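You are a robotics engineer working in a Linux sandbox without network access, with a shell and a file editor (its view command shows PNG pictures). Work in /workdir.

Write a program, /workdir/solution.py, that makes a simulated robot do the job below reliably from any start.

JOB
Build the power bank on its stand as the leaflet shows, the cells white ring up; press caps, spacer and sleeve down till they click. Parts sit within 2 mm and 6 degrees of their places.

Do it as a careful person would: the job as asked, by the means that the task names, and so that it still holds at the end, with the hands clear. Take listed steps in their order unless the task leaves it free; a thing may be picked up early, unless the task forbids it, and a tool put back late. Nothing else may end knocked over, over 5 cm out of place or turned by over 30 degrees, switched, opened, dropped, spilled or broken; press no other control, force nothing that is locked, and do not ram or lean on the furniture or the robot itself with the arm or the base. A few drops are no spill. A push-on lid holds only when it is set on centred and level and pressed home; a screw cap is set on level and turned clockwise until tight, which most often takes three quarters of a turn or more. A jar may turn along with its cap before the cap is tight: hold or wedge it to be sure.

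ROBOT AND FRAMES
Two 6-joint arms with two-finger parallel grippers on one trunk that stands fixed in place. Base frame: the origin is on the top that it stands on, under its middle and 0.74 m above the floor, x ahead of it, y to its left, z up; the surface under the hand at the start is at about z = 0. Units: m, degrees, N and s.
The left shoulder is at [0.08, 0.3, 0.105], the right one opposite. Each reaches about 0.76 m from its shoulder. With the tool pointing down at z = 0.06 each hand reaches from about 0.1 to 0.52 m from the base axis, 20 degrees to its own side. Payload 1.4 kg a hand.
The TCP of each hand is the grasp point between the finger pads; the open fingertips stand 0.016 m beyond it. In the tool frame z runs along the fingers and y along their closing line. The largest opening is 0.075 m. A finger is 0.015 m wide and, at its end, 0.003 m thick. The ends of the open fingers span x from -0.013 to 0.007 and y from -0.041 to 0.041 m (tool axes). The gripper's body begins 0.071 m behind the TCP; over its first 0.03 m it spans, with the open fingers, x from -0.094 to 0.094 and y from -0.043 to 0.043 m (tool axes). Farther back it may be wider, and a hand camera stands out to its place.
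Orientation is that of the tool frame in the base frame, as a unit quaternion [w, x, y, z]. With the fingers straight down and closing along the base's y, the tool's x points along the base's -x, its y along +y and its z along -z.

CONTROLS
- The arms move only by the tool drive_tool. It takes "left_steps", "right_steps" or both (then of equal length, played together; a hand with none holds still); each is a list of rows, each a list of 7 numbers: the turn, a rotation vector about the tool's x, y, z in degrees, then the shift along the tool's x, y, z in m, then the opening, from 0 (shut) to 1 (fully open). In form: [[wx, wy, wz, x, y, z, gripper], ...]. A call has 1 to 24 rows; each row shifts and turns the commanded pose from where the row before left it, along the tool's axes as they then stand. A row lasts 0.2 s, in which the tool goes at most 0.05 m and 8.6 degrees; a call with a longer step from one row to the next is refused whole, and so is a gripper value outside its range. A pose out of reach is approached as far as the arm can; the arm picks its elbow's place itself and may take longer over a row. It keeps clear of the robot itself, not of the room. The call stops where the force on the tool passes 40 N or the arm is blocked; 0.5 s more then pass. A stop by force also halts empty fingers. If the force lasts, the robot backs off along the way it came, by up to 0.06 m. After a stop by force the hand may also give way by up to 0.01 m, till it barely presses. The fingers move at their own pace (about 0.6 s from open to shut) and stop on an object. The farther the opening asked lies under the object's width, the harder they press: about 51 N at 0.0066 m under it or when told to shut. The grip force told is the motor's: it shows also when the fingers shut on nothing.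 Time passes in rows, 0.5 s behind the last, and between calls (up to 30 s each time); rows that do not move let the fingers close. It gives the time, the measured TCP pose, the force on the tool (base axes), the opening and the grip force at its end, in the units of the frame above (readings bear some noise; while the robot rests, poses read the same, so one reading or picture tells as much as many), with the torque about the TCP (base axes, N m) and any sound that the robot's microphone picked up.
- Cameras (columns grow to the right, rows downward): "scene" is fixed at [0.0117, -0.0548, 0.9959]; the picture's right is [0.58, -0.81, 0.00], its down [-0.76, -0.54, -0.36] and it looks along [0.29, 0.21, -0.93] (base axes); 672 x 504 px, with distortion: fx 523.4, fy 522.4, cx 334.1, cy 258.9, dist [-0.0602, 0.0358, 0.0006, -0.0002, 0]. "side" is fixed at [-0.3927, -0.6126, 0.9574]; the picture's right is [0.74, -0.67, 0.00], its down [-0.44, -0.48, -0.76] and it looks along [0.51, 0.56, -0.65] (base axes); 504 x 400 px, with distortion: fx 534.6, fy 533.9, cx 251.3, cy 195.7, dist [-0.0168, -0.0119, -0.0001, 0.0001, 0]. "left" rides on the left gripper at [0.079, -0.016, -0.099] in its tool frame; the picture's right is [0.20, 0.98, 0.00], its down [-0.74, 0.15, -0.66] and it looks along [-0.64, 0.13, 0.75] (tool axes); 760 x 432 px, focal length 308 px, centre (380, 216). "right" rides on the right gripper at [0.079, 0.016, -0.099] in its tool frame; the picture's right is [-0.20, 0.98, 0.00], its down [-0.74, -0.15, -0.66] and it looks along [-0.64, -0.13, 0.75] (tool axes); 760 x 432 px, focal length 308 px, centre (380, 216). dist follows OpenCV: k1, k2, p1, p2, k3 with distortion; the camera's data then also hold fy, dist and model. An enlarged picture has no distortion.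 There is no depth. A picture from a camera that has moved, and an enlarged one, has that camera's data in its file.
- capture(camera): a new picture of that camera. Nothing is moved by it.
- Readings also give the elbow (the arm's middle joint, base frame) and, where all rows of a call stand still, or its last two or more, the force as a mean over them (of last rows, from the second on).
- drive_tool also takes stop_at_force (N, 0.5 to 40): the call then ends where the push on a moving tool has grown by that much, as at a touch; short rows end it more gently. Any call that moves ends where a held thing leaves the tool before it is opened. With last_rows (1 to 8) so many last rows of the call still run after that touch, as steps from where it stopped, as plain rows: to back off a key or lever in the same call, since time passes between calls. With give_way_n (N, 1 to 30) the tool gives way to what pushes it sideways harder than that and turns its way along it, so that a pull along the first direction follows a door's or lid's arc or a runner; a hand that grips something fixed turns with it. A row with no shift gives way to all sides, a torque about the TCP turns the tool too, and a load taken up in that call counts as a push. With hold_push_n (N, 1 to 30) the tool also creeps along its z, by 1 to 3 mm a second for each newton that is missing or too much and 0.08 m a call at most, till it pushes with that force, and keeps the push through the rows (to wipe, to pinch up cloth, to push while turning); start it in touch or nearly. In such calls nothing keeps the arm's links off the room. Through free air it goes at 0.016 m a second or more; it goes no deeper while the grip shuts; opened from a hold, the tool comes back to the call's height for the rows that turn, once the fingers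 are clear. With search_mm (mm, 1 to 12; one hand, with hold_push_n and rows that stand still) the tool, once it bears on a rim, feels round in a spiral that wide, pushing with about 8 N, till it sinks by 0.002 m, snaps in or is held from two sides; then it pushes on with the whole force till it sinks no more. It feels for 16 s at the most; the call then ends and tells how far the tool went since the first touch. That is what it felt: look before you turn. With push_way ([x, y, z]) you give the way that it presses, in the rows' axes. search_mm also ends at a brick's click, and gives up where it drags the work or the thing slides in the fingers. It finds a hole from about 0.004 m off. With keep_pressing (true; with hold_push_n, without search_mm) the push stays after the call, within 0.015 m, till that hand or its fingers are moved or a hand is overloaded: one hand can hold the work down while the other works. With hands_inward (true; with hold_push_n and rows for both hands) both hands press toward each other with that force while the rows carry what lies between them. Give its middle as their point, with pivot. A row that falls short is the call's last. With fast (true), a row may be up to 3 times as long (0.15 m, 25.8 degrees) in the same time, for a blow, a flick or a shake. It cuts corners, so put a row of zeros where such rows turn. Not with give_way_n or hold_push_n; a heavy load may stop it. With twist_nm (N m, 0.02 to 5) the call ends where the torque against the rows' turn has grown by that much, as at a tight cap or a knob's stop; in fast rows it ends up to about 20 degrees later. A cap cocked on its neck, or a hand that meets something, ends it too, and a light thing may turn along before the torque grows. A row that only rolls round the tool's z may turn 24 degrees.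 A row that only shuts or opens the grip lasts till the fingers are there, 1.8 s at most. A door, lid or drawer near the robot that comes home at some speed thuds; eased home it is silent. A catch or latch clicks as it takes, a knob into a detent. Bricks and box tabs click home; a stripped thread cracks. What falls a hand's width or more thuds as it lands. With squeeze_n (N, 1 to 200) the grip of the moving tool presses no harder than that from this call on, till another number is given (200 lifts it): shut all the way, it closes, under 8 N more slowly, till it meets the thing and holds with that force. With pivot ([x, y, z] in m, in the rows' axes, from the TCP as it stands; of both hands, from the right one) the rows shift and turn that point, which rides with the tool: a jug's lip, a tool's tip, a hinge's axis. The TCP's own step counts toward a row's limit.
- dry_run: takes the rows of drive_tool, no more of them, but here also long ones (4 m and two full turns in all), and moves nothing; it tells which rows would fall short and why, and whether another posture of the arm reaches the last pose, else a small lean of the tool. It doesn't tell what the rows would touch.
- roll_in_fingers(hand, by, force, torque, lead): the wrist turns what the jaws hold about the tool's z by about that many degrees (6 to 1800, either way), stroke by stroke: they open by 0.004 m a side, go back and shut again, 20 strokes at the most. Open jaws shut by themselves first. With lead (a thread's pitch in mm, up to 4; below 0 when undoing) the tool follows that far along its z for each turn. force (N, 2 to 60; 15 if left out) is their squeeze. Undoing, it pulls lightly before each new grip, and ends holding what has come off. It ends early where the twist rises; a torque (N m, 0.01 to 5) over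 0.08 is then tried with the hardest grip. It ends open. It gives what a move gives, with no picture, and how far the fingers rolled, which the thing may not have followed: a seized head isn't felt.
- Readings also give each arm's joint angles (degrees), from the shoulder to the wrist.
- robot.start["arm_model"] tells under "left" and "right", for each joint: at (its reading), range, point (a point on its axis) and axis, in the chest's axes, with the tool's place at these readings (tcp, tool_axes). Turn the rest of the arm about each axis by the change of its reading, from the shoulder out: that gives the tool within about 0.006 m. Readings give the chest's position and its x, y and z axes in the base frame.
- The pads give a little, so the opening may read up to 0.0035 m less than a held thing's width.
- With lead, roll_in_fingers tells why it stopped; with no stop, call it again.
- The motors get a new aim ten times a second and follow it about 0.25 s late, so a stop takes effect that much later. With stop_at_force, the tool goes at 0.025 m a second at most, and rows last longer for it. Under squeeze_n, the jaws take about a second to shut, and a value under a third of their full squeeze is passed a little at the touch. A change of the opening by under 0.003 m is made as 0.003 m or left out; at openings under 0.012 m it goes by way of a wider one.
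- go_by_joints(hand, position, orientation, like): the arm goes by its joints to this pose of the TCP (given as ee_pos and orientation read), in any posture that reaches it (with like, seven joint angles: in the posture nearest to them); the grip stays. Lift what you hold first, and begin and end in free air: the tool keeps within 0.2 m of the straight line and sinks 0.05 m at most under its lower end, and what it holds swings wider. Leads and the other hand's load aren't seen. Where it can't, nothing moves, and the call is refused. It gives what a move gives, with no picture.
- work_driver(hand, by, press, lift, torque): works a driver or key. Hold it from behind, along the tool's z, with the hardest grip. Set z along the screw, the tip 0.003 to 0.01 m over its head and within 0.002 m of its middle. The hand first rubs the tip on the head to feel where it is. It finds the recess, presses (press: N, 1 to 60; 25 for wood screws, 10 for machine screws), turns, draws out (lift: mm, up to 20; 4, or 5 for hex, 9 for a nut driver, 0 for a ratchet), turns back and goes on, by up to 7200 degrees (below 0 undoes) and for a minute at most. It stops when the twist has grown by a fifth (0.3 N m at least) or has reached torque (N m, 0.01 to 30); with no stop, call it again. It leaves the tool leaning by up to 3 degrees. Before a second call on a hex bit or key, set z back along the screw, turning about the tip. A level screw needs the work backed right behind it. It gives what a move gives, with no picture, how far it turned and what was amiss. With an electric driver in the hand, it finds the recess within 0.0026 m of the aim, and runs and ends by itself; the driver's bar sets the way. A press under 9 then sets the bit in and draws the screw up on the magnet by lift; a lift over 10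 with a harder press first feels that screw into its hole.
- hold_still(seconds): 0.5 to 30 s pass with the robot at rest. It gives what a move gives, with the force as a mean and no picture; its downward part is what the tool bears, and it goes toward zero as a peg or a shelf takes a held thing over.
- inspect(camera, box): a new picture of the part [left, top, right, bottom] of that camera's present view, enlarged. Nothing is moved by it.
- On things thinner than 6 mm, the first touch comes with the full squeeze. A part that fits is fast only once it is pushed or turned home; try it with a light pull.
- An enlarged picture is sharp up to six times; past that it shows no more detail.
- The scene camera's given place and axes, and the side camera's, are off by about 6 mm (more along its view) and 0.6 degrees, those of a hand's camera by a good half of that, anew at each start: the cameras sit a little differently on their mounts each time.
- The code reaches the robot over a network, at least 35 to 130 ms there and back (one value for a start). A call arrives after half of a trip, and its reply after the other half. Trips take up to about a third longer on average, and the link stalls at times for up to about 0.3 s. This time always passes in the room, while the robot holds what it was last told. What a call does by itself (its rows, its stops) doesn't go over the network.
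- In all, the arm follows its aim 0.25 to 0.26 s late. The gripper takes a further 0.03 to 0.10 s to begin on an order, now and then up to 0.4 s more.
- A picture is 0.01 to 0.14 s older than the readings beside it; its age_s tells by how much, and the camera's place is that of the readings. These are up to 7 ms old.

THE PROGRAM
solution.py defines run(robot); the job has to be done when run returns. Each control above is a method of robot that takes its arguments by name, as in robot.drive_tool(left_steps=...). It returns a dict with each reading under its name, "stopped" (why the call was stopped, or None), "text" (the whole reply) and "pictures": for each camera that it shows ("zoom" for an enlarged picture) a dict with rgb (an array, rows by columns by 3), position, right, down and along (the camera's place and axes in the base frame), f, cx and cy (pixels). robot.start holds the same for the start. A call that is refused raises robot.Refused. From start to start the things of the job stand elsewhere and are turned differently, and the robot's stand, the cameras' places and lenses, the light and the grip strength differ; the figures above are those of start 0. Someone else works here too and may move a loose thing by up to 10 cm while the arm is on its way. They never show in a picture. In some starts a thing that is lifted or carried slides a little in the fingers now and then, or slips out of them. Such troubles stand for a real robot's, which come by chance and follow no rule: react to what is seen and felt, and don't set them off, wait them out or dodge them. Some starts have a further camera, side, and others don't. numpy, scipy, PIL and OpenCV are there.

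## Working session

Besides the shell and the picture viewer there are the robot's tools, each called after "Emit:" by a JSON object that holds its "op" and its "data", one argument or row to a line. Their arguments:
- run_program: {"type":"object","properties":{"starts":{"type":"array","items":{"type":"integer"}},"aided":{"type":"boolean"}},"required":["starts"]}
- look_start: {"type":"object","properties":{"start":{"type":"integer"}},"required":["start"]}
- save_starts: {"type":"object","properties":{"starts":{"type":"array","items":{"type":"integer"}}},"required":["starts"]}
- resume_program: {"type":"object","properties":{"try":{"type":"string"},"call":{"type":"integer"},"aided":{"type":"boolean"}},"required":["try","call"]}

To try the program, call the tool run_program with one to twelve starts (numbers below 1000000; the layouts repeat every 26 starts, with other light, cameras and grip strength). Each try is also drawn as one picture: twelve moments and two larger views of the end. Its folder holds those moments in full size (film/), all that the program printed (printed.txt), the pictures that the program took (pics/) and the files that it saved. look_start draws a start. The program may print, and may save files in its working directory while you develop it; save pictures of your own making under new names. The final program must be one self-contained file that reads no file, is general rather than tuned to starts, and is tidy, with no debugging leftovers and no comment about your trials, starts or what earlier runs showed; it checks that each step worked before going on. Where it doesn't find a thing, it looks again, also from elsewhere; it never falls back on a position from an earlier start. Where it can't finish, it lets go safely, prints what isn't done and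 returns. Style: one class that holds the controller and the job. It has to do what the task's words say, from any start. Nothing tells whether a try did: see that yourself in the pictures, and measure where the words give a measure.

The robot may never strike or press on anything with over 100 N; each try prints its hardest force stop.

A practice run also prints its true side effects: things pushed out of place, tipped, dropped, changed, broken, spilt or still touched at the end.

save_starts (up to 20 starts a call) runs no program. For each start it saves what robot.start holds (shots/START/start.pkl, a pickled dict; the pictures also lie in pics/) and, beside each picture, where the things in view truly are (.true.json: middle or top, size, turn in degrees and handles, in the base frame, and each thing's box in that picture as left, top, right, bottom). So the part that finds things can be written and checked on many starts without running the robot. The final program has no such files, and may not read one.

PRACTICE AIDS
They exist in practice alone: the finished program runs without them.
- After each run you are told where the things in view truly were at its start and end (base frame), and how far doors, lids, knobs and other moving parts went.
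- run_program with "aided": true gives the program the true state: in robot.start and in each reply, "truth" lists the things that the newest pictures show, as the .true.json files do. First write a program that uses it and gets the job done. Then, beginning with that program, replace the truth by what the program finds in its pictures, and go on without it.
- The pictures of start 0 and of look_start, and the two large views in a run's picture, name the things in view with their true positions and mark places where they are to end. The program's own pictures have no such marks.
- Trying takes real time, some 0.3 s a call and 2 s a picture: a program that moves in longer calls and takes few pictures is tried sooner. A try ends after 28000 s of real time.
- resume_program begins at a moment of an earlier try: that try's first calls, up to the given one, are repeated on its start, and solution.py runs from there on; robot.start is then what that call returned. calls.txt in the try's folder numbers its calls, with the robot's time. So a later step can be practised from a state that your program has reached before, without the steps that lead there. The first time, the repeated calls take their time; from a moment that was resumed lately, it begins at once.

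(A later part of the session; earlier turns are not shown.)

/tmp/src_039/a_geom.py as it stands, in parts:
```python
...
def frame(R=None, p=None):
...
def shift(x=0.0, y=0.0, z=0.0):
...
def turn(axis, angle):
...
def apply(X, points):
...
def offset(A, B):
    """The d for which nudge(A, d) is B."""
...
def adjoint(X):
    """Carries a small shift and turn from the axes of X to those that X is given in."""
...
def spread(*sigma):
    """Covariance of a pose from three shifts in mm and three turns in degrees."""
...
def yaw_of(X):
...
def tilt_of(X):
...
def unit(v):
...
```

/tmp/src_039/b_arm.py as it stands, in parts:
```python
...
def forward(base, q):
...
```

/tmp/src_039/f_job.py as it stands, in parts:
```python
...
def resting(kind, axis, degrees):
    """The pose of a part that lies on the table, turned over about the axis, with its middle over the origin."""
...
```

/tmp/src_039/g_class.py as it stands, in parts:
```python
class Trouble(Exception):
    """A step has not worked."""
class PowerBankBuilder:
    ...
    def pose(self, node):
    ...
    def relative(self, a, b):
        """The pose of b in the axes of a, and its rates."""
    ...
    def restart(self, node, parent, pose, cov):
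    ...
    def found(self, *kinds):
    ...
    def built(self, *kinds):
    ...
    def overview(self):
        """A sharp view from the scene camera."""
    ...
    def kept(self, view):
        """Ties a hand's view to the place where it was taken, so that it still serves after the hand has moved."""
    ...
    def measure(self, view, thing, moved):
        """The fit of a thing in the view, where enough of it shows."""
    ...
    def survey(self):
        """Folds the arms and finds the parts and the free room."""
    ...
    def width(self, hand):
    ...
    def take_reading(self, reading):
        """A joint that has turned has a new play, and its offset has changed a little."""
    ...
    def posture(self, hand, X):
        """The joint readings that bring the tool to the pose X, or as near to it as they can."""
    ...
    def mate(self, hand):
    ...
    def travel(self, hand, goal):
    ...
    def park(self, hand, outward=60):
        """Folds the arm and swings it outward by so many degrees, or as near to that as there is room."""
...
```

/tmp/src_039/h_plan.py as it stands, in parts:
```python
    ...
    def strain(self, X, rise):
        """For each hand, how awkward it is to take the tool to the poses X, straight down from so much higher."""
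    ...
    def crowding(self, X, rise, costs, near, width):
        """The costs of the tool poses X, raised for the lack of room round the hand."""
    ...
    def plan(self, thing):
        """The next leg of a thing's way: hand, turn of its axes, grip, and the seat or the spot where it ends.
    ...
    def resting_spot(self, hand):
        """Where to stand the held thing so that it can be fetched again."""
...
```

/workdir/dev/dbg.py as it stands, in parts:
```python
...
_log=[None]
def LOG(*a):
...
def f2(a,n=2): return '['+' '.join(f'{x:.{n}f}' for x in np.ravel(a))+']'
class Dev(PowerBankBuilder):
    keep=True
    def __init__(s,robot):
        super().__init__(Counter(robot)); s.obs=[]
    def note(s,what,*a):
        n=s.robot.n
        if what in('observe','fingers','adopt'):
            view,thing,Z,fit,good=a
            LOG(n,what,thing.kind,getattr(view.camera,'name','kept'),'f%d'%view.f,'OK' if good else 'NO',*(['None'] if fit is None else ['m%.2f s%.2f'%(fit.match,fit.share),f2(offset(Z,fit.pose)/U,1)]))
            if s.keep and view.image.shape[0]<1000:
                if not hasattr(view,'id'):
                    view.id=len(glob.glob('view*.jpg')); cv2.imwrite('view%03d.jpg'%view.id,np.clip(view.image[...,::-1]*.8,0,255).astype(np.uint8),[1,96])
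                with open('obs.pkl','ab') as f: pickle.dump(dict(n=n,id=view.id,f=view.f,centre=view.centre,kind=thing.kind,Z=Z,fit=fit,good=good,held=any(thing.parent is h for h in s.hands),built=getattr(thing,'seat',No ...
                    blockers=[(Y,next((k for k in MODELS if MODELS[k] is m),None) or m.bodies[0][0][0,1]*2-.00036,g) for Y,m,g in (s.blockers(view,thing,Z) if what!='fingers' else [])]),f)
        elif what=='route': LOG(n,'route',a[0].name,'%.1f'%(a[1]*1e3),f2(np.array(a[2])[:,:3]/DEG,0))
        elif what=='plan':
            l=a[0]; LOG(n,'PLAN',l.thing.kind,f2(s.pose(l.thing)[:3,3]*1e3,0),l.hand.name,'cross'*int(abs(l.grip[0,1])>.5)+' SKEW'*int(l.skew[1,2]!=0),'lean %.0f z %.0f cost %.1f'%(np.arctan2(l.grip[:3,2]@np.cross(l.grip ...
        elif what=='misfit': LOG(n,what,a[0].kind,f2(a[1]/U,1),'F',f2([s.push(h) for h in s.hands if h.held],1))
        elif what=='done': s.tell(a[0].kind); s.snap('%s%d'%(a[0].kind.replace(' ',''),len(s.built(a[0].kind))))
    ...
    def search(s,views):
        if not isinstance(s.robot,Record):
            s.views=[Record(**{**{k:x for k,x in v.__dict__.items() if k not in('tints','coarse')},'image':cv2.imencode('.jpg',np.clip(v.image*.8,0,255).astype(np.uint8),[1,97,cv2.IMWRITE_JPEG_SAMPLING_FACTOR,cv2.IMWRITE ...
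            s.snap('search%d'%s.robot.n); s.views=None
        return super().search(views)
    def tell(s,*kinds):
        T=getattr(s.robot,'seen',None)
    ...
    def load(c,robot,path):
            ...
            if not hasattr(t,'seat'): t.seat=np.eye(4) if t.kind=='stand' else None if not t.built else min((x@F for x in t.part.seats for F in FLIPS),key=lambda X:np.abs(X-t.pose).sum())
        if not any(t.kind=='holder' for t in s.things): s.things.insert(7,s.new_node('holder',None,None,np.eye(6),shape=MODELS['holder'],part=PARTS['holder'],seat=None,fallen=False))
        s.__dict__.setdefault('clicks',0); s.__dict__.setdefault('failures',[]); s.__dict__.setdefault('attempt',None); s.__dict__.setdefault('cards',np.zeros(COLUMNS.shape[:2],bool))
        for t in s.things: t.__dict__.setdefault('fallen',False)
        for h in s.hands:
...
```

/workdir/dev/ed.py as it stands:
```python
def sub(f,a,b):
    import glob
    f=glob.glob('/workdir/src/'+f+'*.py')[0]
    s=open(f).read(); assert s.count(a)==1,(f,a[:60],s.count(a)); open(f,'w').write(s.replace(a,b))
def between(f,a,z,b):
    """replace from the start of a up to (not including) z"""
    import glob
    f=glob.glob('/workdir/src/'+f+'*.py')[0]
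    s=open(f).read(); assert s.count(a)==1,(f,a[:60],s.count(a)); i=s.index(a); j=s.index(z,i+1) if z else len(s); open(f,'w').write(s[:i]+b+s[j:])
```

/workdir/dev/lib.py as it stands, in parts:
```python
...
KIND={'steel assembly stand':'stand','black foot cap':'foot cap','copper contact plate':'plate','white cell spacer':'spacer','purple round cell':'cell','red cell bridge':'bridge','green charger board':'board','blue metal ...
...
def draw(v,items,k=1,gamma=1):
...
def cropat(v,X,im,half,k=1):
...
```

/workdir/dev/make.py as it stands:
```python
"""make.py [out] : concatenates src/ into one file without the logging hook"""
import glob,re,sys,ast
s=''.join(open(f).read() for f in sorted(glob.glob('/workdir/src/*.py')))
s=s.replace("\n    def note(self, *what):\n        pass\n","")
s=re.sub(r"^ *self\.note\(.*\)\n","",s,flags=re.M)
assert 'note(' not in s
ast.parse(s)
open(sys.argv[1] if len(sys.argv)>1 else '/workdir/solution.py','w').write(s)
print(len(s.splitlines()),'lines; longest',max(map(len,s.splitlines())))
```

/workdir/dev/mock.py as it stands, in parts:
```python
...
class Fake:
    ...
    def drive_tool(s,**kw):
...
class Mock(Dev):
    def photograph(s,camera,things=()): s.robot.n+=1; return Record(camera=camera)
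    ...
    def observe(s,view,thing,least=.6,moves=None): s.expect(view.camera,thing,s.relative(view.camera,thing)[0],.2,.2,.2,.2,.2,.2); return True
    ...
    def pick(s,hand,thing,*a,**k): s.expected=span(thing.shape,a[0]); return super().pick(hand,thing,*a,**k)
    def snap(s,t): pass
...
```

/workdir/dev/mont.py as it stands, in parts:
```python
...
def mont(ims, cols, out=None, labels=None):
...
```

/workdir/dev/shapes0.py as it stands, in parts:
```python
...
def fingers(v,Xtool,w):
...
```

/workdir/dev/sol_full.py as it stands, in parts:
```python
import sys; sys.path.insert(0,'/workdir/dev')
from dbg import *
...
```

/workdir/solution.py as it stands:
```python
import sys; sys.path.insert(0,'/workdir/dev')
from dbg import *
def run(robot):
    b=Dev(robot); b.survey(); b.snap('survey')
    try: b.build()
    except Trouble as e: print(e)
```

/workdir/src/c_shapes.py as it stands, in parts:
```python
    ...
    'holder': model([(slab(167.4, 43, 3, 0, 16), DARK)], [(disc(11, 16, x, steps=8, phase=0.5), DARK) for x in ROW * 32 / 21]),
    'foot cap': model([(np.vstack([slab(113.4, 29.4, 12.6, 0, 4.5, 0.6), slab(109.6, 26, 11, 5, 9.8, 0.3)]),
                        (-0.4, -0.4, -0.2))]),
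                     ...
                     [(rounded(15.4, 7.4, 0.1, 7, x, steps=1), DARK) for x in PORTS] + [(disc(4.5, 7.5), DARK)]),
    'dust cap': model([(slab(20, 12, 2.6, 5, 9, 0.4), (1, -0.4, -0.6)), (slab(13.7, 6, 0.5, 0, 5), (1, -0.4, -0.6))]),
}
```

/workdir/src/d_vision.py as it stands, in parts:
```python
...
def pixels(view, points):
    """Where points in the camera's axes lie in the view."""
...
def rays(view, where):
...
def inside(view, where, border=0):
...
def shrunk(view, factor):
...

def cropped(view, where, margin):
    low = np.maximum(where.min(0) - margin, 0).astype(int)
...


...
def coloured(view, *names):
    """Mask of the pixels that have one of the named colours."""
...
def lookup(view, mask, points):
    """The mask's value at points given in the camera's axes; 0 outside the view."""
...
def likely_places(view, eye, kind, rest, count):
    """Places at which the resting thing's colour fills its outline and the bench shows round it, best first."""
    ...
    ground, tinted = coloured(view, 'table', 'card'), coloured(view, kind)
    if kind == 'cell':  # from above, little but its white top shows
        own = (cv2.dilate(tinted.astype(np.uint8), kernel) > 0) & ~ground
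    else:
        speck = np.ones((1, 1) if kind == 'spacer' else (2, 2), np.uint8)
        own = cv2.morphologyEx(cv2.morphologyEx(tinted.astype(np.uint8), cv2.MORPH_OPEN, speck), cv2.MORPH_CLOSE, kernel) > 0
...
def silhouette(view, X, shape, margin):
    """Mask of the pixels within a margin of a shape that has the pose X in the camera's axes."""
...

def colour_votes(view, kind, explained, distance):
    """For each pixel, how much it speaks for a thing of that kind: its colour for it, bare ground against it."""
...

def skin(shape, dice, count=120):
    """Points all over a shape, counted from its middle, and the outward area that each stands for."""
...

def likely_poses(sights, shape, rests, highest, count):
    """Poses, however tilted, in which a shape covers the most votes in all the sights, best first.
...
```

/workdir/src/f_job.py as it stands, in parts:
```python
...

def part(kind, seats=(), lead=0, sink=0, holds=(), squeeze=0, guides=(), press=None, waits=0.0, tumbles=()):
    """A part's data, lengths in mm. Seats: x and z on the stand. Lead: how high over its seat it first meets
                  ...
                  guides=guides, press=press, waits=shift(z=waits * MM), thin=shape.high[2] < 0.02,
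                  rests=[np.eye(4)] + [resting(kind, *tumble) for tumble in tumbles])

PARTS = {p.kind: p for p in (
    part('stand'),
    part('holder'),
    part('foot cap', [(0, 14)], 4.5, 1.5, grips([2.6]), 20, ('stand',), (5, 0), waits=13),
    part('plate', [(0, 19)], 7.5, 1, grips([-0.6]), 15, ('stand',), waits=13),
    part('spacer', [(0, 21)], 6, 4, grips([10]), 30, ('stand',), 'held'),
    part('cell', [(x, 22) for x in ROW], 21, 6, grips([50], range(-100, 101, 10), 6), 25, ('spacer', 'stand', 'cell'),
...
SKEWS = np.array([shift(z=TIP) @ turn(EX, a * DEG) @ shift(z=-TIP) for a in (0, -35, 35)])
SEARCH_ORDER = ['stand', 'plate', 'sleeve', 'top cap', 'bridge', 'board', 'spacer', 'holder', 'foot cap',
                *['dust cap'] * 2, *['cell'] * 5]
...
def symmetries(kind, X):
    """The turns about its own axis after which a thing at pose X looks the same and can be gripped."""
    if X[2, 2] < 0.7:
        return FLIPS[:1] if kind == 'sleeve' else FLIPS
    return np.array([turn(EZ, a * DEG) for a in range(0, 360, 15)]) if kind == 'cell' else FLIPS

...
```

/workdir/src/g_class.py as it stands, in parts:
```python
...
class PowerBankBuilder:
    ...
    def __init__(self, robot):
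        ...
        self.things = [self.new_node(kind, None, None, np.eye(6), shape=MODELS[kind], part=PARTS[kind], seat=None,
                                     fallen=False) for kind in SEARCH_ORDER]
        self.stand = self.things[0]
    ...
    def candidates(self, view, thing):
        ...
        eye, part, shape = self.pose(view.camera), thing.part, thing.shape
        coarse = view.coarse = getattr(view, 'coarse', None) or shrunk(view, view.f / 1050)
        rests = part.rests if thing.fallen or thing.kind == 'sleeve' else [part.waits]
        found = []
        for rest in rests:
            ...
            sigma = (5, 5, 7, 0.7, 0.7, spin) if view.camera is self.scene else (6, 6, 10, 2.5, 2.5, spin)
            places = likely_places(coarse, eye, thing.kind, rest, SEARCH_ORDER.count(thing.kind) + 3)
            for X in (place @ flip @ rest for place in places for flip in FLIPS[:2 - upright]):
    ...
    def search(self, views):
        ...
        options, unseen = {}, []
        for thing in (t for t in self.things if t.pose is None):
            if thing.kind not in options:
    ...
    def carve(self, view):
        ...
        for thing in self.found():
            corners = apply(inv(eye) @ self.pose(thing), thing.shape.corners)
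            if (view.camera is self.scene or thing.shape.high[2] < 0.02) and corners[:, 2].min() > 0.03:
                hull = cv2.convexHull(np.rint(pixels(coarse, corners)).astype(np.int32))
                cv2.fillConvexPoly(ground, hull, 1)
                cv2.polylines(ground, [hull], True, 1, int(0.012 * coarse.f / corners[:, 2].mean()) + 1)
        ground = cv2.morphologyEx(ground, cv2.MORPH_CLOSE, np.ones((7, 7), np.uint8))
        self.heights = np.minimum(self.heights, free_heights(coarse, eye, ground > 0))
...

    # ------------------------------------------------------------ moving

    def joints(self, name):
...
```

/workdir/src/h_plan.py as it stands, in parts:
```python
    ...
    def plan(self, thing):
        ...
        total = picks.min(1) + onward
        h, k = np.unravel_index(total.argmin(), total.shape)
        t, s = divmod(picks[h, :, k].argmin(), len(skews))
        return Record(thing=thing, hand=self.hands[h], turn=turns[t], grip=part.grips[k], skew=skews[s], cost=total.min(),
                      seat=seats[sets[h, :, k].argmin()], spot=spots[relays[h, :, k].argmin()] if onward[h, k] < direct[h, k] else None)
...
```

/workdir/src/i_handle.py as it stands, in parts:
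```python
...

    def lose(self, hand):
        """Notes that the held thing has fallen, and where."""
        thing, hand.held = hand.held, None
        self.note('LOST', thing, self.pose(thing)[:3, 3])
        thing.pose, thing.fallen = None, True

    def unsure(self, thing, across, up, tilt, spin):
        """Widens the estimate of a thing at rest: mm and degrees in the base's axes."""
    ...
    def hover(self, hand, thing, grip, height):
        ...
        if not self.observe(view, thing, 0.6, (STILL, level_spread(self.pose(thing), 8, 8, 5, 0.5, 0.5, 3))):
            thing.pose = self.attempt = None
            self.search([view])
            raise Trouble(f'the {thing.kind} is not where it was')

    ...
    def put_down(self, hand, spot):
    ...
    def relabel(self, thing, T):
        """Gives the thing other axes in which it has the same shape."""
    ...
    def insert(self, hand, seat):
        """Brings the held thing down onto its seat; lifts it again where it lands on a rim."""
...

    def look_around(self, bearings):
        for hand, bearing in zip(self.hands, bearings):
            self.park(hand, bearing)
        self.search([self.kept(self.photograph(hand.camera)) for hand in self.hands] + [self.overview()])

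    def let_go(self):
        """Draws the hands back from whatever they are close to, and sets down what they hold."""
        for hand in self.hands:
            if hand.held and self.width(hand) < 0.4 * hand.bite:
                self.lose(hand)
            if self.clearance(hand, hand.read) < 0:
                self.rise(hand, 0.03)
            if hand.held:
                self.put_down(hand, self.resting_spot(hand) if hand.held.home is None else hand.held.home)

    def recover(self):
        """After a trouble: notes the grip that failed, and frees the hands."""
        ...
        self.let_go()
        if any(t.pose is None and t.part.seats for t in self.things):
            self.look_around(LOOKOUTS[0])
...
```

View /workdir/v/a.png

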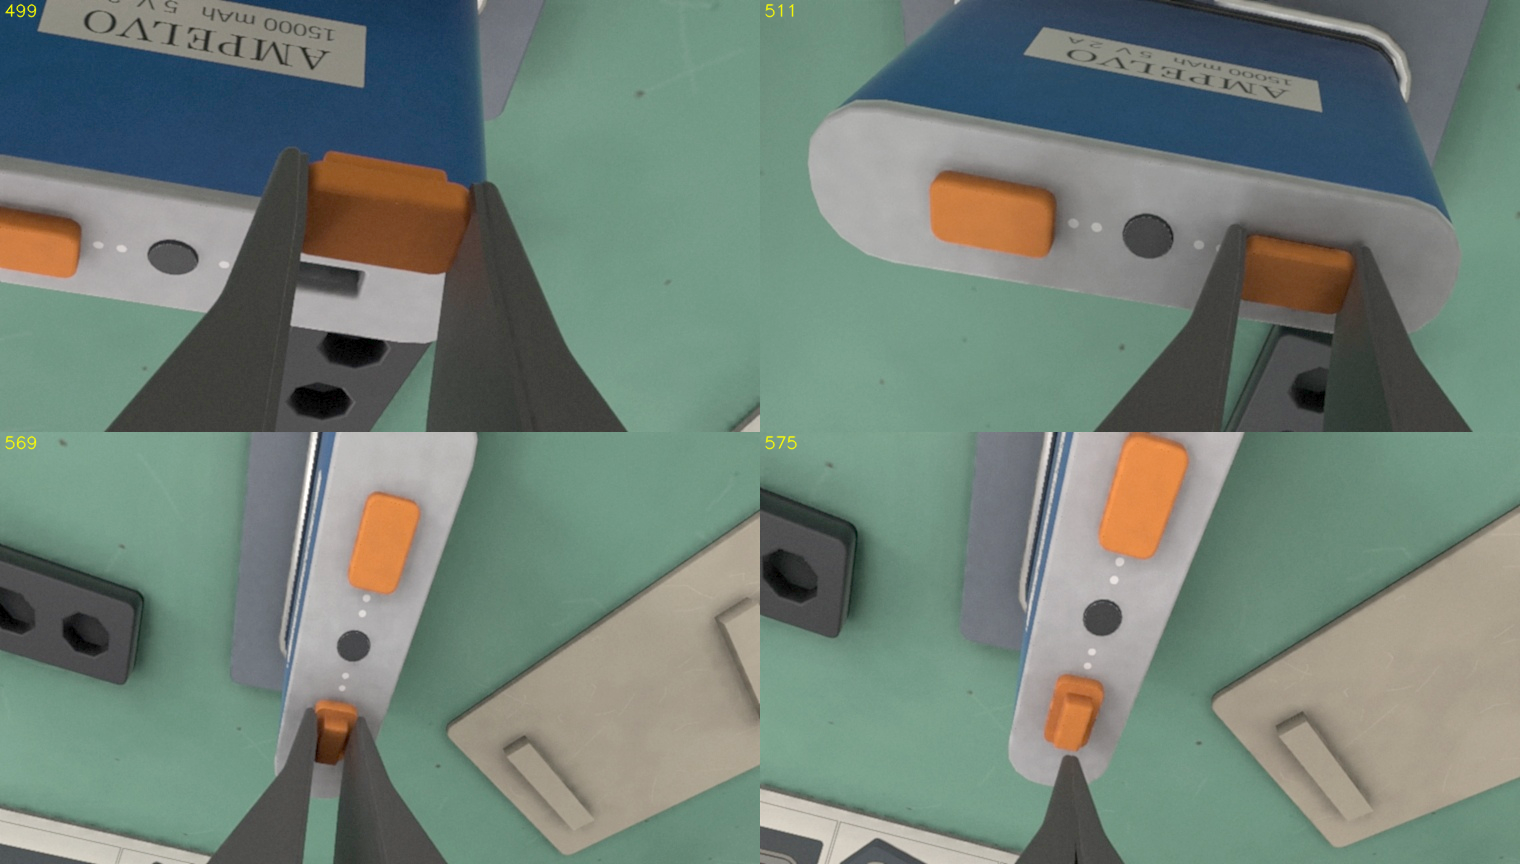

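```bash
cd /workdir
python3 - <<'E'
import sys; sys.path.insert(0,'dev')
from ed import *
between('d',"def likely_poses(",None,'''def likely_poses(sights, shape, rests, region, apart):
    """Poses, however tilted, in which a shape covers the most votes of all the sights, with their merits, best
    first. A sight is a view, its camera's pose and its votes; the region is a box for the shape's middle."""
    dice = np.random.default_rng(0)
    points, areas = np.float32(skin(shape, dice))

    def merit(turns, middles):
        R = np.float32(np.swapaxes(turns.as_matrix(), 1, 2))
        where, facing = points @ R + np.float32(middles[:, None]), areas @ R
        lowest = where[..., 2].min(1)
        total = -(np.minimum(lowest, 0) / 0.02) ** 2 - 0.5 * np.abs(lowest) - 10 * np.abs(middles - middles.clip(*region)).sum(1)
        for view, eye, votes in sights:
            ray = where - np.float32(eye[:3, 3])
            shown = np.maximum(-np.sum(facing * unit(ray), -1), 0)
            total += np.sum(shown * lookup(view, votes, ray @ np.float32(eye[:3, :3])), 1)
        return total

    middles = [region.mean(0)]
    for view, eye, votes in sights:
        way = rays(view, dice.permutation(np.argwhere(votes > 0))[:, ::-1]) @ eye[:3, :3].T
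        way = np.tile(way[way[:, 2] < -0.2], (1 + 4000 // (len(way) + 1), 1))
        heights = region[0, 2] + np.ptp(region[:, 2]) * dice.random((len(way), 1)) ** 2
        spots = eye[:3, 3] + way * (heights - eye[2, 3]) / way[:, 2:]
        middles += list(spots[np.all(spots == spots.clip(*region), 1)][:4000])
    middles = np.array(middles)
    turns = (Rotation.from_euler('xyz', dice.normal(0, [0.15, 0.15, 20], middles.shape))
             * Rotation.from_matrix(dice.choice(rests, len(middles))[:, :3, :3]))
    scores, chosen = merit(turns, middles), []
    for _ in range(32):
        chosen.append(scores.argmax())
        scores[np.linalg.norm(middles - middles[chosen[-1]], axis=1) < 0.04] -= 0.03
        scores[chosen[-1]] = -np.inf
    turns, middles, parents = turns[chosen], middles[chosen], np.repeat(np.arange(32), 40)
    for scale in np.geomspace(1, 0.06, 22):
        steps = dice.normal(0, scale, (len(parents), 6)) * dice.random((len(parents), 6)) ** 2 * np.repeat([0.025, 0.7], 3)
        steps[::40] = 0
        turns, middles = Rotation.from_rotvec(steps[:, 3:]) * turns[parents], middles[parents] + steps[:, :3]
        scores = merit(turns, middles)
        best = np.arange(32) * 40 + scores.reshape(32, 40).argmax(1)
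        best = best[np.argsort(-scores[best])]
        turns, middles, scores = turns[best], middles[best], scores[best]
    return [(frame(turns[k].as_matrix(), middles[k]) @ shift(*-shape.middle), scores[k]) for k in range(32)
            if np.all(np.linalg.norm(middles[:k] - middles[k], axis=1) > apart)]
''')
sub('g',"""                hull = cv2.convexHull(np.rint(pixels(coarse, corners)).astype(np.int32))
                cv2.fillConvexPoly(ground, hull, 1)
                cv2.polylines(ground, [hull], True, 1, int(0.012 * coarse.f / corners[:, 2].mean()) + 1)
""","""                ground |= silhouette(coarse, inv(eye) @ self.pose(thing), thing.shape, 0.006)
""")
sub('g',"""            corners = apply(inv(eye) @ self.pose(thing), thing.shape.corners)
            if (view.camera is self.scene or thing.shape.high[2] < 0.02) and corners[:, 2].min() > 0.03:
""","""            if view.camera is self.scene or thing.part.thin:
""")
sub('g',"        coarse = getattr(view, 'coarse', None) or shrunk(view, view.f / 1050)\n        ground","        coarse = coarsened(view)\n        ground")
sub('g',"        coarse = view.coarse = getattr(view, 'coarse', None) or shrunk(view, view.f / 1050)\n        rests = part.rests if thing.fallen or thing.kind == 'sleeve' else [part.waits]\n",
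 "        rests = part.rests if thing.kind == 'sleeve' else [part.waits]\n")
sub('g',"places = likely_places(coarse, eye,","places = likely_places(coarsened(view), eye,")
sub('d',"def cropped(view",'''def coarsened(view):
    """The view at the size at which its colours are read."""
    if not hasattr(view, 'coarse'):
        view.coarse = shrunk(view, view.f / 1050)
    return view.coarse


def cropped(view''')
sub('g',"fallen=False) for kind","last=None) for kind")
sub('g',"""    # ------------------------------------------------------------ moving
""",'''    # ------------------------------------------------------------ things that have fallen or were moved

    def miss(self, thing):
        """Notes that a thing is no longer where it was."""
        thing.last = apply(self.pose(thing), thing.shape.middle)
        self.note('LOST', thing, thing.last)
        if thing is not self.stand:
            thing.pose = thing.seat = None

    def gone(self, view, thing):
        """Whether bare ground shows in the view where the thing should be."""
        shown = silhouette(coarsened(view), self.relative(view.camera, thing)[0], thing.shape, 0)
        bare = coloured(coarsened(view), 'table', 'card')[shown]
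        return len(bare) > 50 and bare.mean() > (0.7 if thing.part.thin and thing.part.seats else 0.35)

    def sights(self, views, thing):
        """Each view with its camera's pose and its votes for the missing thing."""
        alike = next((kinds for kinds in LOOKALIKES if thing.kind in kinds), [thing.kind])
        sights = []
        for view in views:
            eye, coarse = self.pose(view.camera), coarsened(view)
            shapes = [(inv(eye) @ self.pose(other), other.shape) for other in self.found(*alike) if other is not thing]
            shapes += [(X, Record(corners=points)) for X, fingers, _ in view.fingers for points, _ in fingers.bodies]
            explained = np.zeros(coarse.image.shape[:2], bool)
            for X, shape in shapes:
                explained |= silhouette(coarse, X, shape, 0.002 if view.fingers else 0.004)
            sights.append((coarse, eye, colour_votes(coarse, thing.kind, explained, 1.2 * eye[2, 3])))
        return sights

    def close_views(self, point):
        """Two views of a point from a hand over it, each from another side."""
        X = frame(p=point) @ PEEKS
        costs = self.crowding(X, 0, self.strain(X, 0), [], 0.075)
        for _ in range(2):
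            h, k = np.unravel_index(costs.argmin(), costs.shape)
            hand = self.hands[h]
            hand.opening = 0.075
            self.park(self.mate(hand))
            self.travel(hand, self.posture(hand, X[k]))
            eyes = (X @ hand.camera.pose)[:, :3, 3]
            costs += 30 * np.exp(-np.sum((eyes - eyes[k]) ** 2, 1) / 0.09 ** 2)
            costs[1 - h] += 5
            yield hand

    def identify(self, thing, poses, views):
        """Gives the thing that one of the poses, or of their twins the other way up, whose edges fit the views best."""
        def suppose(X):
            A = adjoint(shift(*thing.shape.middle))
            self.restart(thing, None, X, A @ spread(3, 3, 3, 6, 6, 0.01 if thing.kind == 'cell' else 5) @ A.T)

        options = []
        for X in (X @ twin for X in poses for twin in thing.part.twins):
            suppose(X)
            fits = [fit for view in views if (fit := self.measure(view, thing, STILL))]
            options.append((sum(fit.match * fit.share for fit in fits) / max(sum(fit.share for fit in fits), 0.8), X))
        self.note('identify', thing, [(round(float(m), 2), round(float(X[2, 2]), 1)) for m, X in options])
        match, X = max(options, key=lambda option: option[0])
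        suppose(X)
        return match > 0.6 and any([self.observe(view, thing) for view in views])

    def track_down(self, thing, views):
        """Finds a thing that may lie anyhow: roughly by its colour, then by its edges from close by."""
        def expected(option):
            return option[1] - (0 if thing.last is None else 0.3 * np.linalg.norm(option[0][:2, 3] - thing.last[:2]))

        shape, rests, before = thing.shape, thing.part.rests, thing.pose
        region = np.c_[BENCH, [0, 0.06 + self.stack_height()]]
        options = [o for o in likely_poses(self.sights(views, thing), shape, rests, region, 0.05) if o[1] > 0.08]
        for X, _ in sorted(options, key=expected, reverse=True)[:2]:
            self.note('rough', thing, apply(X, shape.middle), _)
            self.restart(thing, None, X, STILL)
            wide, close = [], []
            try:
                for hand in self.close_views(apply(X, shape.middle)):
                    wide.append(self.kept(self.photograph(hand.camera)))
                    for other in self.found('stand', 'holder'):
                        other is thing or self.observe(wide[-1], other, 0.8)
                    region = apply(X, shape.middle) + np.array([[-0.05], [0.05]])
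                    poses = [X for X, _ in likely_poses(self.sights(wide + views, thing), shape, rests, region, 0.004)[:3]]
                    self.restart(thing, None, poses[0], STILL)
                    close.append(self.kept(self.photograph(hand.camera, [thing])))
                self.note('closeup', thing, wide, close, views, poses)
                if self.identify(thing, poses, close):
                    thing.last = None
                    return
            finally:
                if thing.last is not None:
                    thing.pose = before

    def stack_height(self):
        return max(t.seat[2, 3] + t.shape.high[2] for t in self.built())

    # ------------------------------------------------------------ moving
''')
sub('f',"""                  rests=[np.eye(4)] + [resting(kind, *tumble) for tumble in tumbles])""",
"""                  rests=[np.eye(4)] + [resting(kind, *tumble) for tumble in tumbles],
                  twins=[shift(*shape.middle) @ turn(EX, a * DEG) @ shift(*-shape.middle) for a in twins])""")
sub('f',"waits=0.0, tumbles=()):","waits=0.0, tumbles=(),\n         twins=(0, 180)):")
sub('f',"part('stand'),\n    part('holder'),","part('stand', twins=[0]),\n    part('holder', twins=[0]),")
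sub('f',"30, ('stand',), 'held'),","30, ('stand',), 'held', twins=(0, 90, 180, 270)),")
sub('f',"SEARCH_ORDER = [","""LOOKALIKES = (('spacer', 'top cap'), ('foot cap', 'holder'))
PEEKS = np.array([turn(EZ, yaw * DEG) @ turn(EY, lean * DEG) @ DOWN @ shift(0.015, 0, -0.09)
                  for yaw in range(0, 360, 20) for lean in (-30, -15, 0, 15, 30)])
SEARCH_ORDER = [""")
between('i',"    def lose(self, hand):","    def unsure",'''    def lose(self, hand):
        thing, hand.held = hand.held, None
        self.miss(thing)

''')
sub('i',"""            thing.pose = self.attempt = None
            self.search([view])
""","""            self.attempt = None
            self.miss(thing)
""")
sub('i',"""            thing.pose, thing.fallen = None, True
            raise Trouble(f'the {thing.kind} is not where it was set down')""","""            self.miss(thing)
            raise Trouble(f'the {thing.kind} is not where it was set down')""")
sub('i',"""            thing.pose, thing.fallen = None, True
            raise Trouble(f'the {thing.kind} is not where it was let go')""","""            self.miss(thing)
            raise Trouble(f'the {thing.kind} is not where it was let go')""")
between('i',"    def look_around(self, bearings):","    def let_go",'''    def look_around(self, bearings):
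        """Swings the folded arms to the bearings, and looks what has gone from its place and where it is."""
        for hand, bearing in zip(self.hands, bearings):
            self.park(hand, bearing)
        views = [self.kept(self.photograph(hand.camera)) for hand in self.hands] + [self.overview()]
        for thing in self.found():
            if thing.parent is None and self.gone(views[-1], thing):
                self.miss(thing)
        self.search(views)
        for thing in self.things:
            if thing.last is not None or thing.pose is None and thing.part.seats:
                self.track_down(thing, views)

''')
sub('g',"for thing in (t for t in self.things if t.pose is None):","for thing in (t for t in self.things if t.pose is None and t.last is None):")
sub('g',"""                if self.identify(thing, poses, close):
                    thing.last = None
                    return
            finally:
                if thing.last is not None:
                    thing.pose = before
""","""                if self.identify(thing, poses, close):
                    thing.last, before = None, thing.pose
                    return
            finally:
                thing.pose = before
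""")
sub('i',"        if any(t.pose is None and t.part.seats for t in self.things):","        if any(t.last is not None for t in self.things):")
# the cell's bottom and the undersides are looked at first
sub('f',"    if X[2, 2] < 0.7:\n        return FLIPS[:1] if kind == 'sleeve' else FLIPS\n    return np.array([turn(EZ, a * DEG) for a in range(0, 360, 15)]) if kind == 'cell' else FLIPS",
"    if kind == 'cell':\n        level = np.arctan2(X[2, 1], X[2, 0])\n        return np.array([turn(EZ, level + a * DEG) for a in range(0, 360, 15 if X[2, 2] > 0.7 else 180)])\n    return FLIPS[:1] if kind == 'sleeve' and X[2, 2] < 0.7 else FLIPS")
E
python3 - <<'E'
s=open('/workdir/dev/dbg.py').read()
s=s.replace("        elif what=='route':","""        elif what=='closeup':
            if s.keep:
                s.views=[pack(v) for v in a[1]+a[2]+a[3]]; s.extra=(s.things.index(a[0]) if False else [t is a[0] for t in s.things].index(True),a[4],s.true(a[0])); s.snap('close%d'%n); s.views=None
        elif what=='route':""")
s=s.replace("""            s.views=[Record(**{**{k:x for k,x in v.__dict__.items() if k not in('tints','coarse')},'image':cv2.imencode('.jpg',np.clip(v.image*.8,0,255).astype(np.uint8),[1,97,cv2.IMWRITE_JPEG_SAMPLING_FACTOR,cv2.IMWRITE_JPEG_SAMPLING_FACTOR_444])[1]}) for v in views]""","            s.views=[pack(v) for v in views]")
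s=s.replace("class Dev(","""def pack(v): return Record(**{**{k:x for k,x in v.__dict__.items() if k not in('tints','coarse')},'image':cv2.imencode('.jpg',np.clip(v.image*.8,0,255).astype(np.uint8),[1,97,cv2.IMWRITE_JPEG_SAMPLING_FACTOR,cv2.IMWRITE_JPEG_SAMPLING_FACTOR_444])[1]})
class Dev(""")
s=s.replace("    def tell(s","""    def true(s,t):
        T=[u for u in getattr(s.robot,'seen',None) or [] if KIND.get(u['name'])==t.kind]
        if not T or t.pose is None: return None
        c=apply(s.pose(t),t.shape.middle); u=min(T,key=lambda u:np.linalg.norm(c-u['centre']))
        LOG('   TRUTH',t.kind,f2(np.array(u['centre'])*1e3,0),'z',u['foot_top_z'],'yaw',u['yaw'],'tilt',u.get('tilt'),'| est',f2(c*1e3,0),'yaw %.0f tilt %.0f'%(yaw_of(s.pose(t))/DEG,tilt_of(s.pose(t))/DEG)); return u
    def identify(s,t,*a):
        r=super().identify(t,*a); LOG(s.robot.n,'IDENT',r); s.true(t); return r
    def tell(s""")
s=s.replace("t.__dict__.setdefault('fallen',False)","t.__dict__.setdefault('last',None)")
s=s.replace("seat=None,fallen=False","seat=None,last=None")
s+='''
class Dropper(Dev):
    """opens the fingers somewhere on a carry"""
    chance=0.; rng=np.random.default_rng()
    def send(s,hand,aims,**o):
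        who=[sys._getframe(k).f_code.co_name for k in (1,2,3,4) ]
        if hand.held and s.chance and ('rise' in who or 'travel' in who) and s.rng.random()<(s.chance*.25 if 'rise' in who else s.chance):
            k=s.rng.integers(min(3,len(aims)-1),len(aims)); rows=[]; keep=hand.opening; s.chance=0
            X=forward(hand.base,np.array([hand.aim]+list(aims[:k+2])))
            for j,(A,B) in enumerate(zip(X,X[1:])):
                d=offset(A,B); rows.append([*(d[3:]/DEG).tolist(),*d[:3].tolist(),(keep if j<k-1 else s.width(hand)+.005)/.075])
            for f in range(0,len(rows),24): s.take_reading(s.robot.drive_tool(**{hand.name+'_steps':rows[f:f+24]}))
            hand.aim=aims[:k+2][-1]; hand.opening=s.width(hand); LOG(s.robot.n,'INJECT',who[2:],k,len(aims),s.reading['text'].count('thud'))
            s.lose(hand); raise Trouble('injected drop')
        return super().send(hand,aims,**o)
'''
open('/workdir/dev/dbg.py','w').write(s)
E
cat > dev/sol_drop.py <<'E'
import sys; sys.path.insert(0,'/workdir/dev')
from dbg import *
def run(robot):
    b=Dropper(robot); b.survey(); b.snap('survey')
    for kind in ['dust cap','cell','plate','board','dust cap','bridge','top cap','foot cap','cell','spacer']:
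        part=PARTS[kind]
        try:
            things=[t for t in b.found(kind) if not hasattr(t,'done')]
            leg=min((b.plan(t) for t in things),key=lambda l:l.cost); b.note('plan',leg); t=leg.thing; t.done=1
            b.relabel(t,leg.turn); b.pick(leg.hand,t,leg.grip,leg.skew)
            b.chance=1
            X=b.pose(b.stand)@leg.seat@shift(y=.065,z=.035+part.lead) if leg.spot is None else shift(z=.06)@leg.spot
            b.travel(leg.hand,b.posture(leg.hand,X@inv(t.pose)))
        except (Trouble,robot.Refused) as e: LOG('TROUBLE',e)
        b.chance=0
        try:
            b.recover()
            if t.pose is not None and kind in('plate','board','cell'):
                leg=b.plan(t); b.note('plan',leg)
                if leg.cost<40:
                    b.relabel(t,leg.turn); b.pick(leg.hand,t,leg.grip,leg.skew); b.put_down(leg.hand,b.resting_spot(leg.hand)); b.true(t)
        except (Trouble,robot.Refused) as e:
            LOG('TROUBLE2',e)
            try: b.let_go()
            except (Trouble,robot.Refused) as e: LOG('TROUBLE3',e)
        for t in b.things:
            if t.last is not None: t.last=None; t.pose=shift(z=-1) if t.pose is None else t.pose; t.done=1
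E
cat > dev/ff.py <<'E'
from mock import *
import dbg; dbg._log[0]=sys.stdout
for path in sys.argv[1:]:
    b=Dev.load(None,path); V=b.views; b.search(V); print(path,[t.kind for t in b.things if t.pose is None])
    print('gone',[t.kind for t in b.found() if b.gone(V[-1],t)])
E
export OMP_NUM_THREADS=1; python3 dev/ff.py runs/039_start11/state_search36.pkl runs/039_start5/state_search36.pkl | grep -v -E "observe|adopt"
```

```text
runs/039_start11/state_search36.pkl []
gone []
runs/039_start5/state_search36.pkl []
gone []
```

```bash
cd /workdir; cat > dev/ff.py <<'E'
from mock import *
for path in sys.argv[1:]:
    b=Dev.load(None,path); V=b.views; b.search(V); out=[]; V=V[-3:]; seen=set(); t0=time.time()
    for t in b.found():
        if t.kind in seen or t.kind=='holder': continue
        seen.add(t.kind); c=apply(b.pose(t),t.shape.middle)
        P=likely_poses(b.sights(V,t),t.shape,t.part.rests,np.c_[BENCH,[0,.1]],.05)
        d=[np.linalg.norm((apply(X,t.shape.middle)-c)[:2]) for X,_ in P]; k=int(np.argmin(d))
        other=max([s for j,(X,s) in enumerate(P) if j!=k]+[0])
        out.append('%s:%s%.2f/%.2f'%(t.kind[:3],'' if d[k]<.015 else 'd%.0f!'%(d[k]*1e3),P[k][1],other))
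    print(path.split('/')[1],*out,'gone',[t.kind for t in b.found() if b.gone(V[-1],t)],'%.0fs'%(time.time()-t0),flush=True)
E
export OMP_NUM_THREADS=1; (python3 dev/ff.py runs/039_start*/state_search36.pkl > /tmp/o1 2>&1 & python3 dev/ff.py runs/036_start*/state_search36.pkl > /tmp/o2 2>&1; wait); cat /tmp/o1 /tmp/o2
```

```text
039_start0 sta:0.68/0.30 pla:0.17/0.18 sle:d22!0.53/0.19 top:0.91/0.42 bri:0.62/0.69 boa:0.12/0.01 spa:d552!0.65/0.65 foo:d182!0.43/0.58 dus:0.42/0.16 cel:0.11/0.09 gone [] 10s
039_start11 sta:0.89/0.26 pla:0.26/0.03 sle:0.18/0.00 top:0.74/0.60 bri:0.84/0.71 boa:0.07/0.08 spa:d297!0.65/0.66 foo:0.65/0.53 dus:0.70/0.03 cel:0.47/0.20 gone [] 9s
039_start14 sta:0.44/0.30 pla:0.25/0.17 sle:0.12/0.11 top:d480!0.42/0.68 bri:0.71/0.58 boa:0.46/0.11 spa:d431!0.65/0.65 foo:d205!0.39/0.61 dus:0.44/0.18 cel:0.24/0.08 gone [] 10s
039_start5 sta:0.54/0.46 pla:0.34/0.12 sle:0.50/0.00 top:d16!0.50/0.72 bri:d553!0.36/0.36 boa:0.24/0.00 spa:d451!0.61/0.65 foo:0.45/0.55 dus:0.41/0.16 cel:0.30/0.11 gone [] 9s
036_start17 sta:1.00/0.00 pla:0.26/0.12 sle:0.58/0.11 top:0.72/0.88 bri:0.67/0.66 boa:0.45/0.14 spa:d519!0.69/0.82 foo:0.67/0.74 dus:0.67/0.00 cel:0.21/0.07 gone [] 10s
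036_start4 sta:0.94/0.19 pla:0.41/0.00 sle:0.80/0.00 top:1.02/0.76 bri:d391!0.36/0.00 boa:0.08/0.00 spa:d135!0.94/0.94 foo:0.50/0.60 dus:0.48/0.12 cel:0.08/0.01 gone [] 10s
036_start5 sta:0.55/0.45 pla:0.34/0.11 sle:0.57/0.00 top:d16!0.50/0.59 bri:d585!0.36/0.00 boa:0.24/0.00 spa:d462!0.91/0.94 foo:0.42/0.65 dus:d221!-0.04/0.00 cel:0.23/0.11 gone [] 9s
036_start9 sta:1.25/0.00 pla:0.46/0.12 sle:0.75/0.00 top:0.71/0.64 bri:d402!0.64/0.36 boa:0.46/0.15 spa:d236!0.61/0.91 foo:d211!0.39/0.75 dus:0.48/0.00 cel:0.07/0.09 gone [] 10s
```

```bash
cd /workdir; cat > dev/ff2.py <<'E'
from mock import *
ims=[]
for a in sys.argv[1:]:
    run,kind=a.split(':'); b=Dev.load(None,'runs/%s/state_search36.pkl'%run); V=b.views; b.search(V); V=V[-3:]; t=b.found(kind)[0]; X=b.pose(t); n=0
    for c,eye,vo in b.sights(V,t):
        if inside(c,pixels(c,(inv(eye)@X)[:3,3]),10) and n<2:
            n+=1; im=draw(c,[(inv(eye)@X,t.shape)],1,.8); m=((vo+1)*127).astype(np.uint8)
            ims+=[cropat(c,inv(eye)@X@shift(*t.shape.middle),x,(90,70)) for x in (im,m)]
    while len(ims)%4: ims.append(ims[-1]*0)
mont(ims,8,'/workdir/v/a.png')
E
export OMP_NUM_THREADS=1; python3 dev/ff2.py 039_start0:plate 039_start11:board 036_start4:board 039_start14:sleeve 036_start9:cell "036_start5:dust cap" 039_start14:spacer "039_start14:foot cap"
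```

```text
(no output)
```

View /workdir/v/a.png

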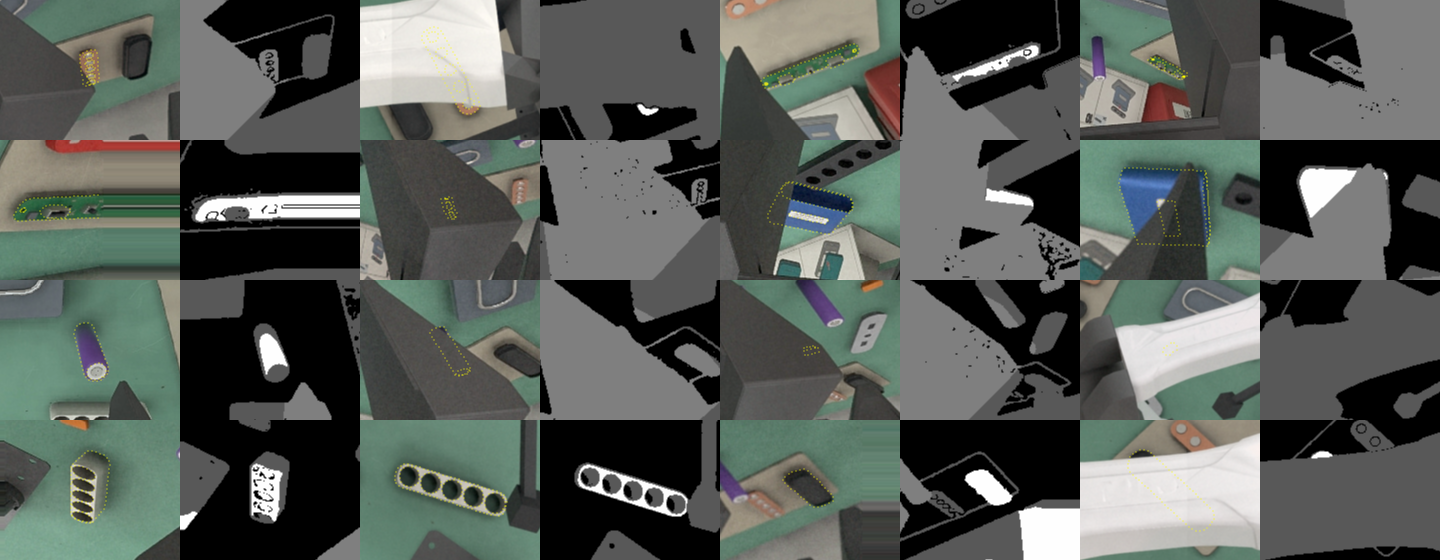

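```bash
cd /workdir; python3 - <<'E'
import sys; sys.path.insert(0,'dev')
from ed import *
between('d',"def colour_votes(","def skin(",'''def grown(mask, by):
    """The mask widened by so many pixels."""
    return cv2.distanceTransform((~mask).astype(np.uint8), cv2.DIST_L2, 3) <= by


def colour_votes(view, kind, explained, scale):
    """How much each pixel speaks for a thing of that kind: its colour does, unless the patch is too wide or
    is explained by something else, and bare ground speaks against it. The scale is in pixels to the metre."""
    size = (MODELS[kind].high - MODELS[kind].low) * scale
    own = cv2.morphologyEx((coloured(view, kind) & ~explained).astype(np.uint8), cv2.MORPH_OPEN, np.ones((2, 2), np.uint8)) > 0
    gap, wide = min(0.011 * scale, 0.45 * size[1]), 0.8 * np.linalg.norm(np.sort(size)[:2])
    own = ~grown(~grown(own, gap), gap)
    own &= ~grown(~grown(~own, wide), 1.5 * wide)
    return np.where(own, 1, np.where(coloured(view, 'table', 'card'), -1, -0.25 * ~explained)).astype(np.float32)


''')
between('g',"            shapes += [(X, Record(corners=points))","        return sights",'''            shapes += [(X, Record(corners=points)) for X, fingers, _ in view.fingers for points, _ in fingers.bodies if 'fingers' in alike]
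            explained = np.zeros(coarse.image.shape[:2], bool)
            for X, shape in shapes:
                explained |= silhouette(coarse, X, shape, 0.003)
            sights.append((coarse, eye, colour_votes(coarse, thing.kind, explained, coarse.f / eye[2, 3])))
''')
sub('f',"('foot cap', 'holder'))","('foot cap', 'holder', 'fingers'))")
between('g',"    def track_down(self, thing, views):","    def stack_height",'''    def leads(self, thing, views):
        """Rough poses of the missing thing that haven't been followed up yet, those near its last place first."""
        everywhere = np.c_[BENCH, [0, 0.03 + self.stack_height()]]
        regions = [everywhere]
        if thing.last is not None:
            regions.insert(0, np.clip(thing.last + [[-0.13, -0.13, -1], [0.13, 0.13, 0.02]], *everywhere))
        sights = self.sights(views, thing)
        for region in regions:
            for X, merit in likely_poses(sights, thing.shape, thing.part.rests, region, 0.05)[:2]:
                middle = apply(X, thing.shape.middle)
                if merit > 0.06 and all(np.linalg.norm((middle - tried)[:2]) > 0.03 for tried in thing.tried):
                    self.note('rough', thing, middle, merit / 1000)
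                    thing.tried.append(middle)
                    yield X

    def examine(self, thing, X, views):
        """Looks from close by whether the thing lies near the pose X."""
        shape, wide, close = thing.shape, [], []
        self.restart(thing, None, X, STILL)
        region = apply(X, shape.middle) + [[-0.05], [0.05]]
        for hand in self.close_views(thing):
            wide.append(self.kept(self.photograph(hand.camera)))
            for other in self.found('stand', 'holder'):
                if other is not thing:
                    self.observe(wide[-1], other, 0.8)
            poses = [X for X, _ in likely_poses(self.sights(wide + views, thing), shape, thing.part.rests, region, 0.004)[:3]]
            self.restart(thing, None, poses[0], STILL)
            close.append(self.kept(self.photograph(hand.camera, [thing])))
        self.note('closeup', thing, wide, close, views, poses)
        return self.identify(thing, poses, close)

    def track_down(self, thing, views):
        """Finds a thing that may lie anyhow: roughly by its colour, then by its edges."""
        before = thing.pose
        for X in self.leads(thing, views):
            try:
                if self.examine(thing, X, views):
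                    thing.last, thing.tried = None, []
                    return
            except Trouble as trouble:
                print(f'{thing.kind}: {trouble}')
                self.let_go()
            thing.pose = before

''')
between('g',"    def close_views(self, point):","            h, k = np.unravel",'''    def close_views(self, thing):
        """Takes a hand to two places over the thing, from which it sees two sides of it."""
        costs = np.zeros((2, len(PEEKS)))
        for _ in range(2):
            X = frame(p=apply(self.pose(thing), thing.shape.middle)) @ shift(z=0.3 * max(thing.shape.high[2] - 0.02, 0)) @ PEEKS
            total = self.crowding(X, 0, self.strain(X, 0) + costs, [], 0.075)
''')
sub('g',"h, k = np.unravel_index(costs.argmin(), costs.shape)\n            hand = self.hands[h]\n            hand.opening","h, k = np.unravel_index(total.argmin(), total.shape)\n            hand = self.hands[h]\n            hand.opening")
sub('g',"last=None) for kind","last=None, tried=[]) for kind")
s=open('/workdir/dev/dbg.py').read()
s=s.replace("t.__dict__.setdefault('last',None)","t.__dict__.setdefault('last',None); t.__dict__.setdefault('tried',[])")
open('/workdir/dev/dbg.py','w').write(s)
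E
cat > dev/ff.py <<'E'
from mock import *
for path in sys.argv[1:]:
    b=Dev.load(None,path); V=b.views; b.search(V); out=[]; V=V[-3:]; seen=set(); t0=time.time()
    for t in b.found():
        if t.kind in seen or t.kind=='holder': continue
        seen.add(t.kind); c=apply(b.pose(t),t.shape.middle); t.last=c+[.04,.03,.05]
        d=[np.linalg.norm((apply(X,t.shape.middle)-c)[:2]) for X in b.leads(t,V)]
        out.append('%s:%s'%(t.kind[:3],','.join('%.0f'%(x*1e3) for x in d)))
    print(path.split('/')[1],*out,'%.0fs'%(time.time()-t0),flush=True)
E
export OMP_NUM_THREADS=1; (python3 dev/ff.py runs/039_start*/state_search36.pkl > /tmp/o1 2>&1 & python3 dev/ff.py runs/036_start*/state_search36.pkl > /tmp/o2 2>&1; wait); cat /tmp/o1 /tmp/o2
```

```text
039_start0 sta:2,63,337 pla:21,251 sle:4 top:1,871 bri:1 boa:7 spa:4,447 foo:31,138,732 dus:2 cel:2,633 19s
039_start11 sta:4 pla:3,208 sle:2 top:2,272 bri:0,420 boa:6 spa:160,242,536 foo:4,452 dus:1 cel:2,309 18s
039_start14 sta:4,171,477 pla:4,218 sle:5 top:1,909 bri:1,691 boa:5 spa:2,424,379 foo:121,146,752,494 dus:1 cel:1 19s
039_start5 sta:7,483 pla:0,193 sle:3 top:6,344,729 bri:2,74 boa:5 spa:1,147,426 foo:1,467 dus:2 cel:2,288 18s
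036_start17 sta:2 pla:7,206 sle:4 top:1,407 bri:2,294 boa:4 spa:1,423 foo:211,5,447,705 dus:1 cel:1,528 19s
036_start4 sta:2,456 pla:1 sle:1 top:2,667 bri:1 boa:1 spa:1,108,581,308 foo:2,174,730,486 dus:2 cel: 18s
036_start5 sta:6,482 pla:2,213 sle:3 top:5,434,721 bri:1 boa:4 spa:0,147,422 foo:1,450 dus: cel:1,589 18s
036_start9 sta:1,55 pla:1,188 sle:4 top:1,185,908 bri:20,647 boa:4 spa:176,417 foo:164,89,418,691 dus:1 cel:400 18s
```

```bash
cd /workdir; cp dev/sol_drop.py solution.py
```

```text
(no output)
```

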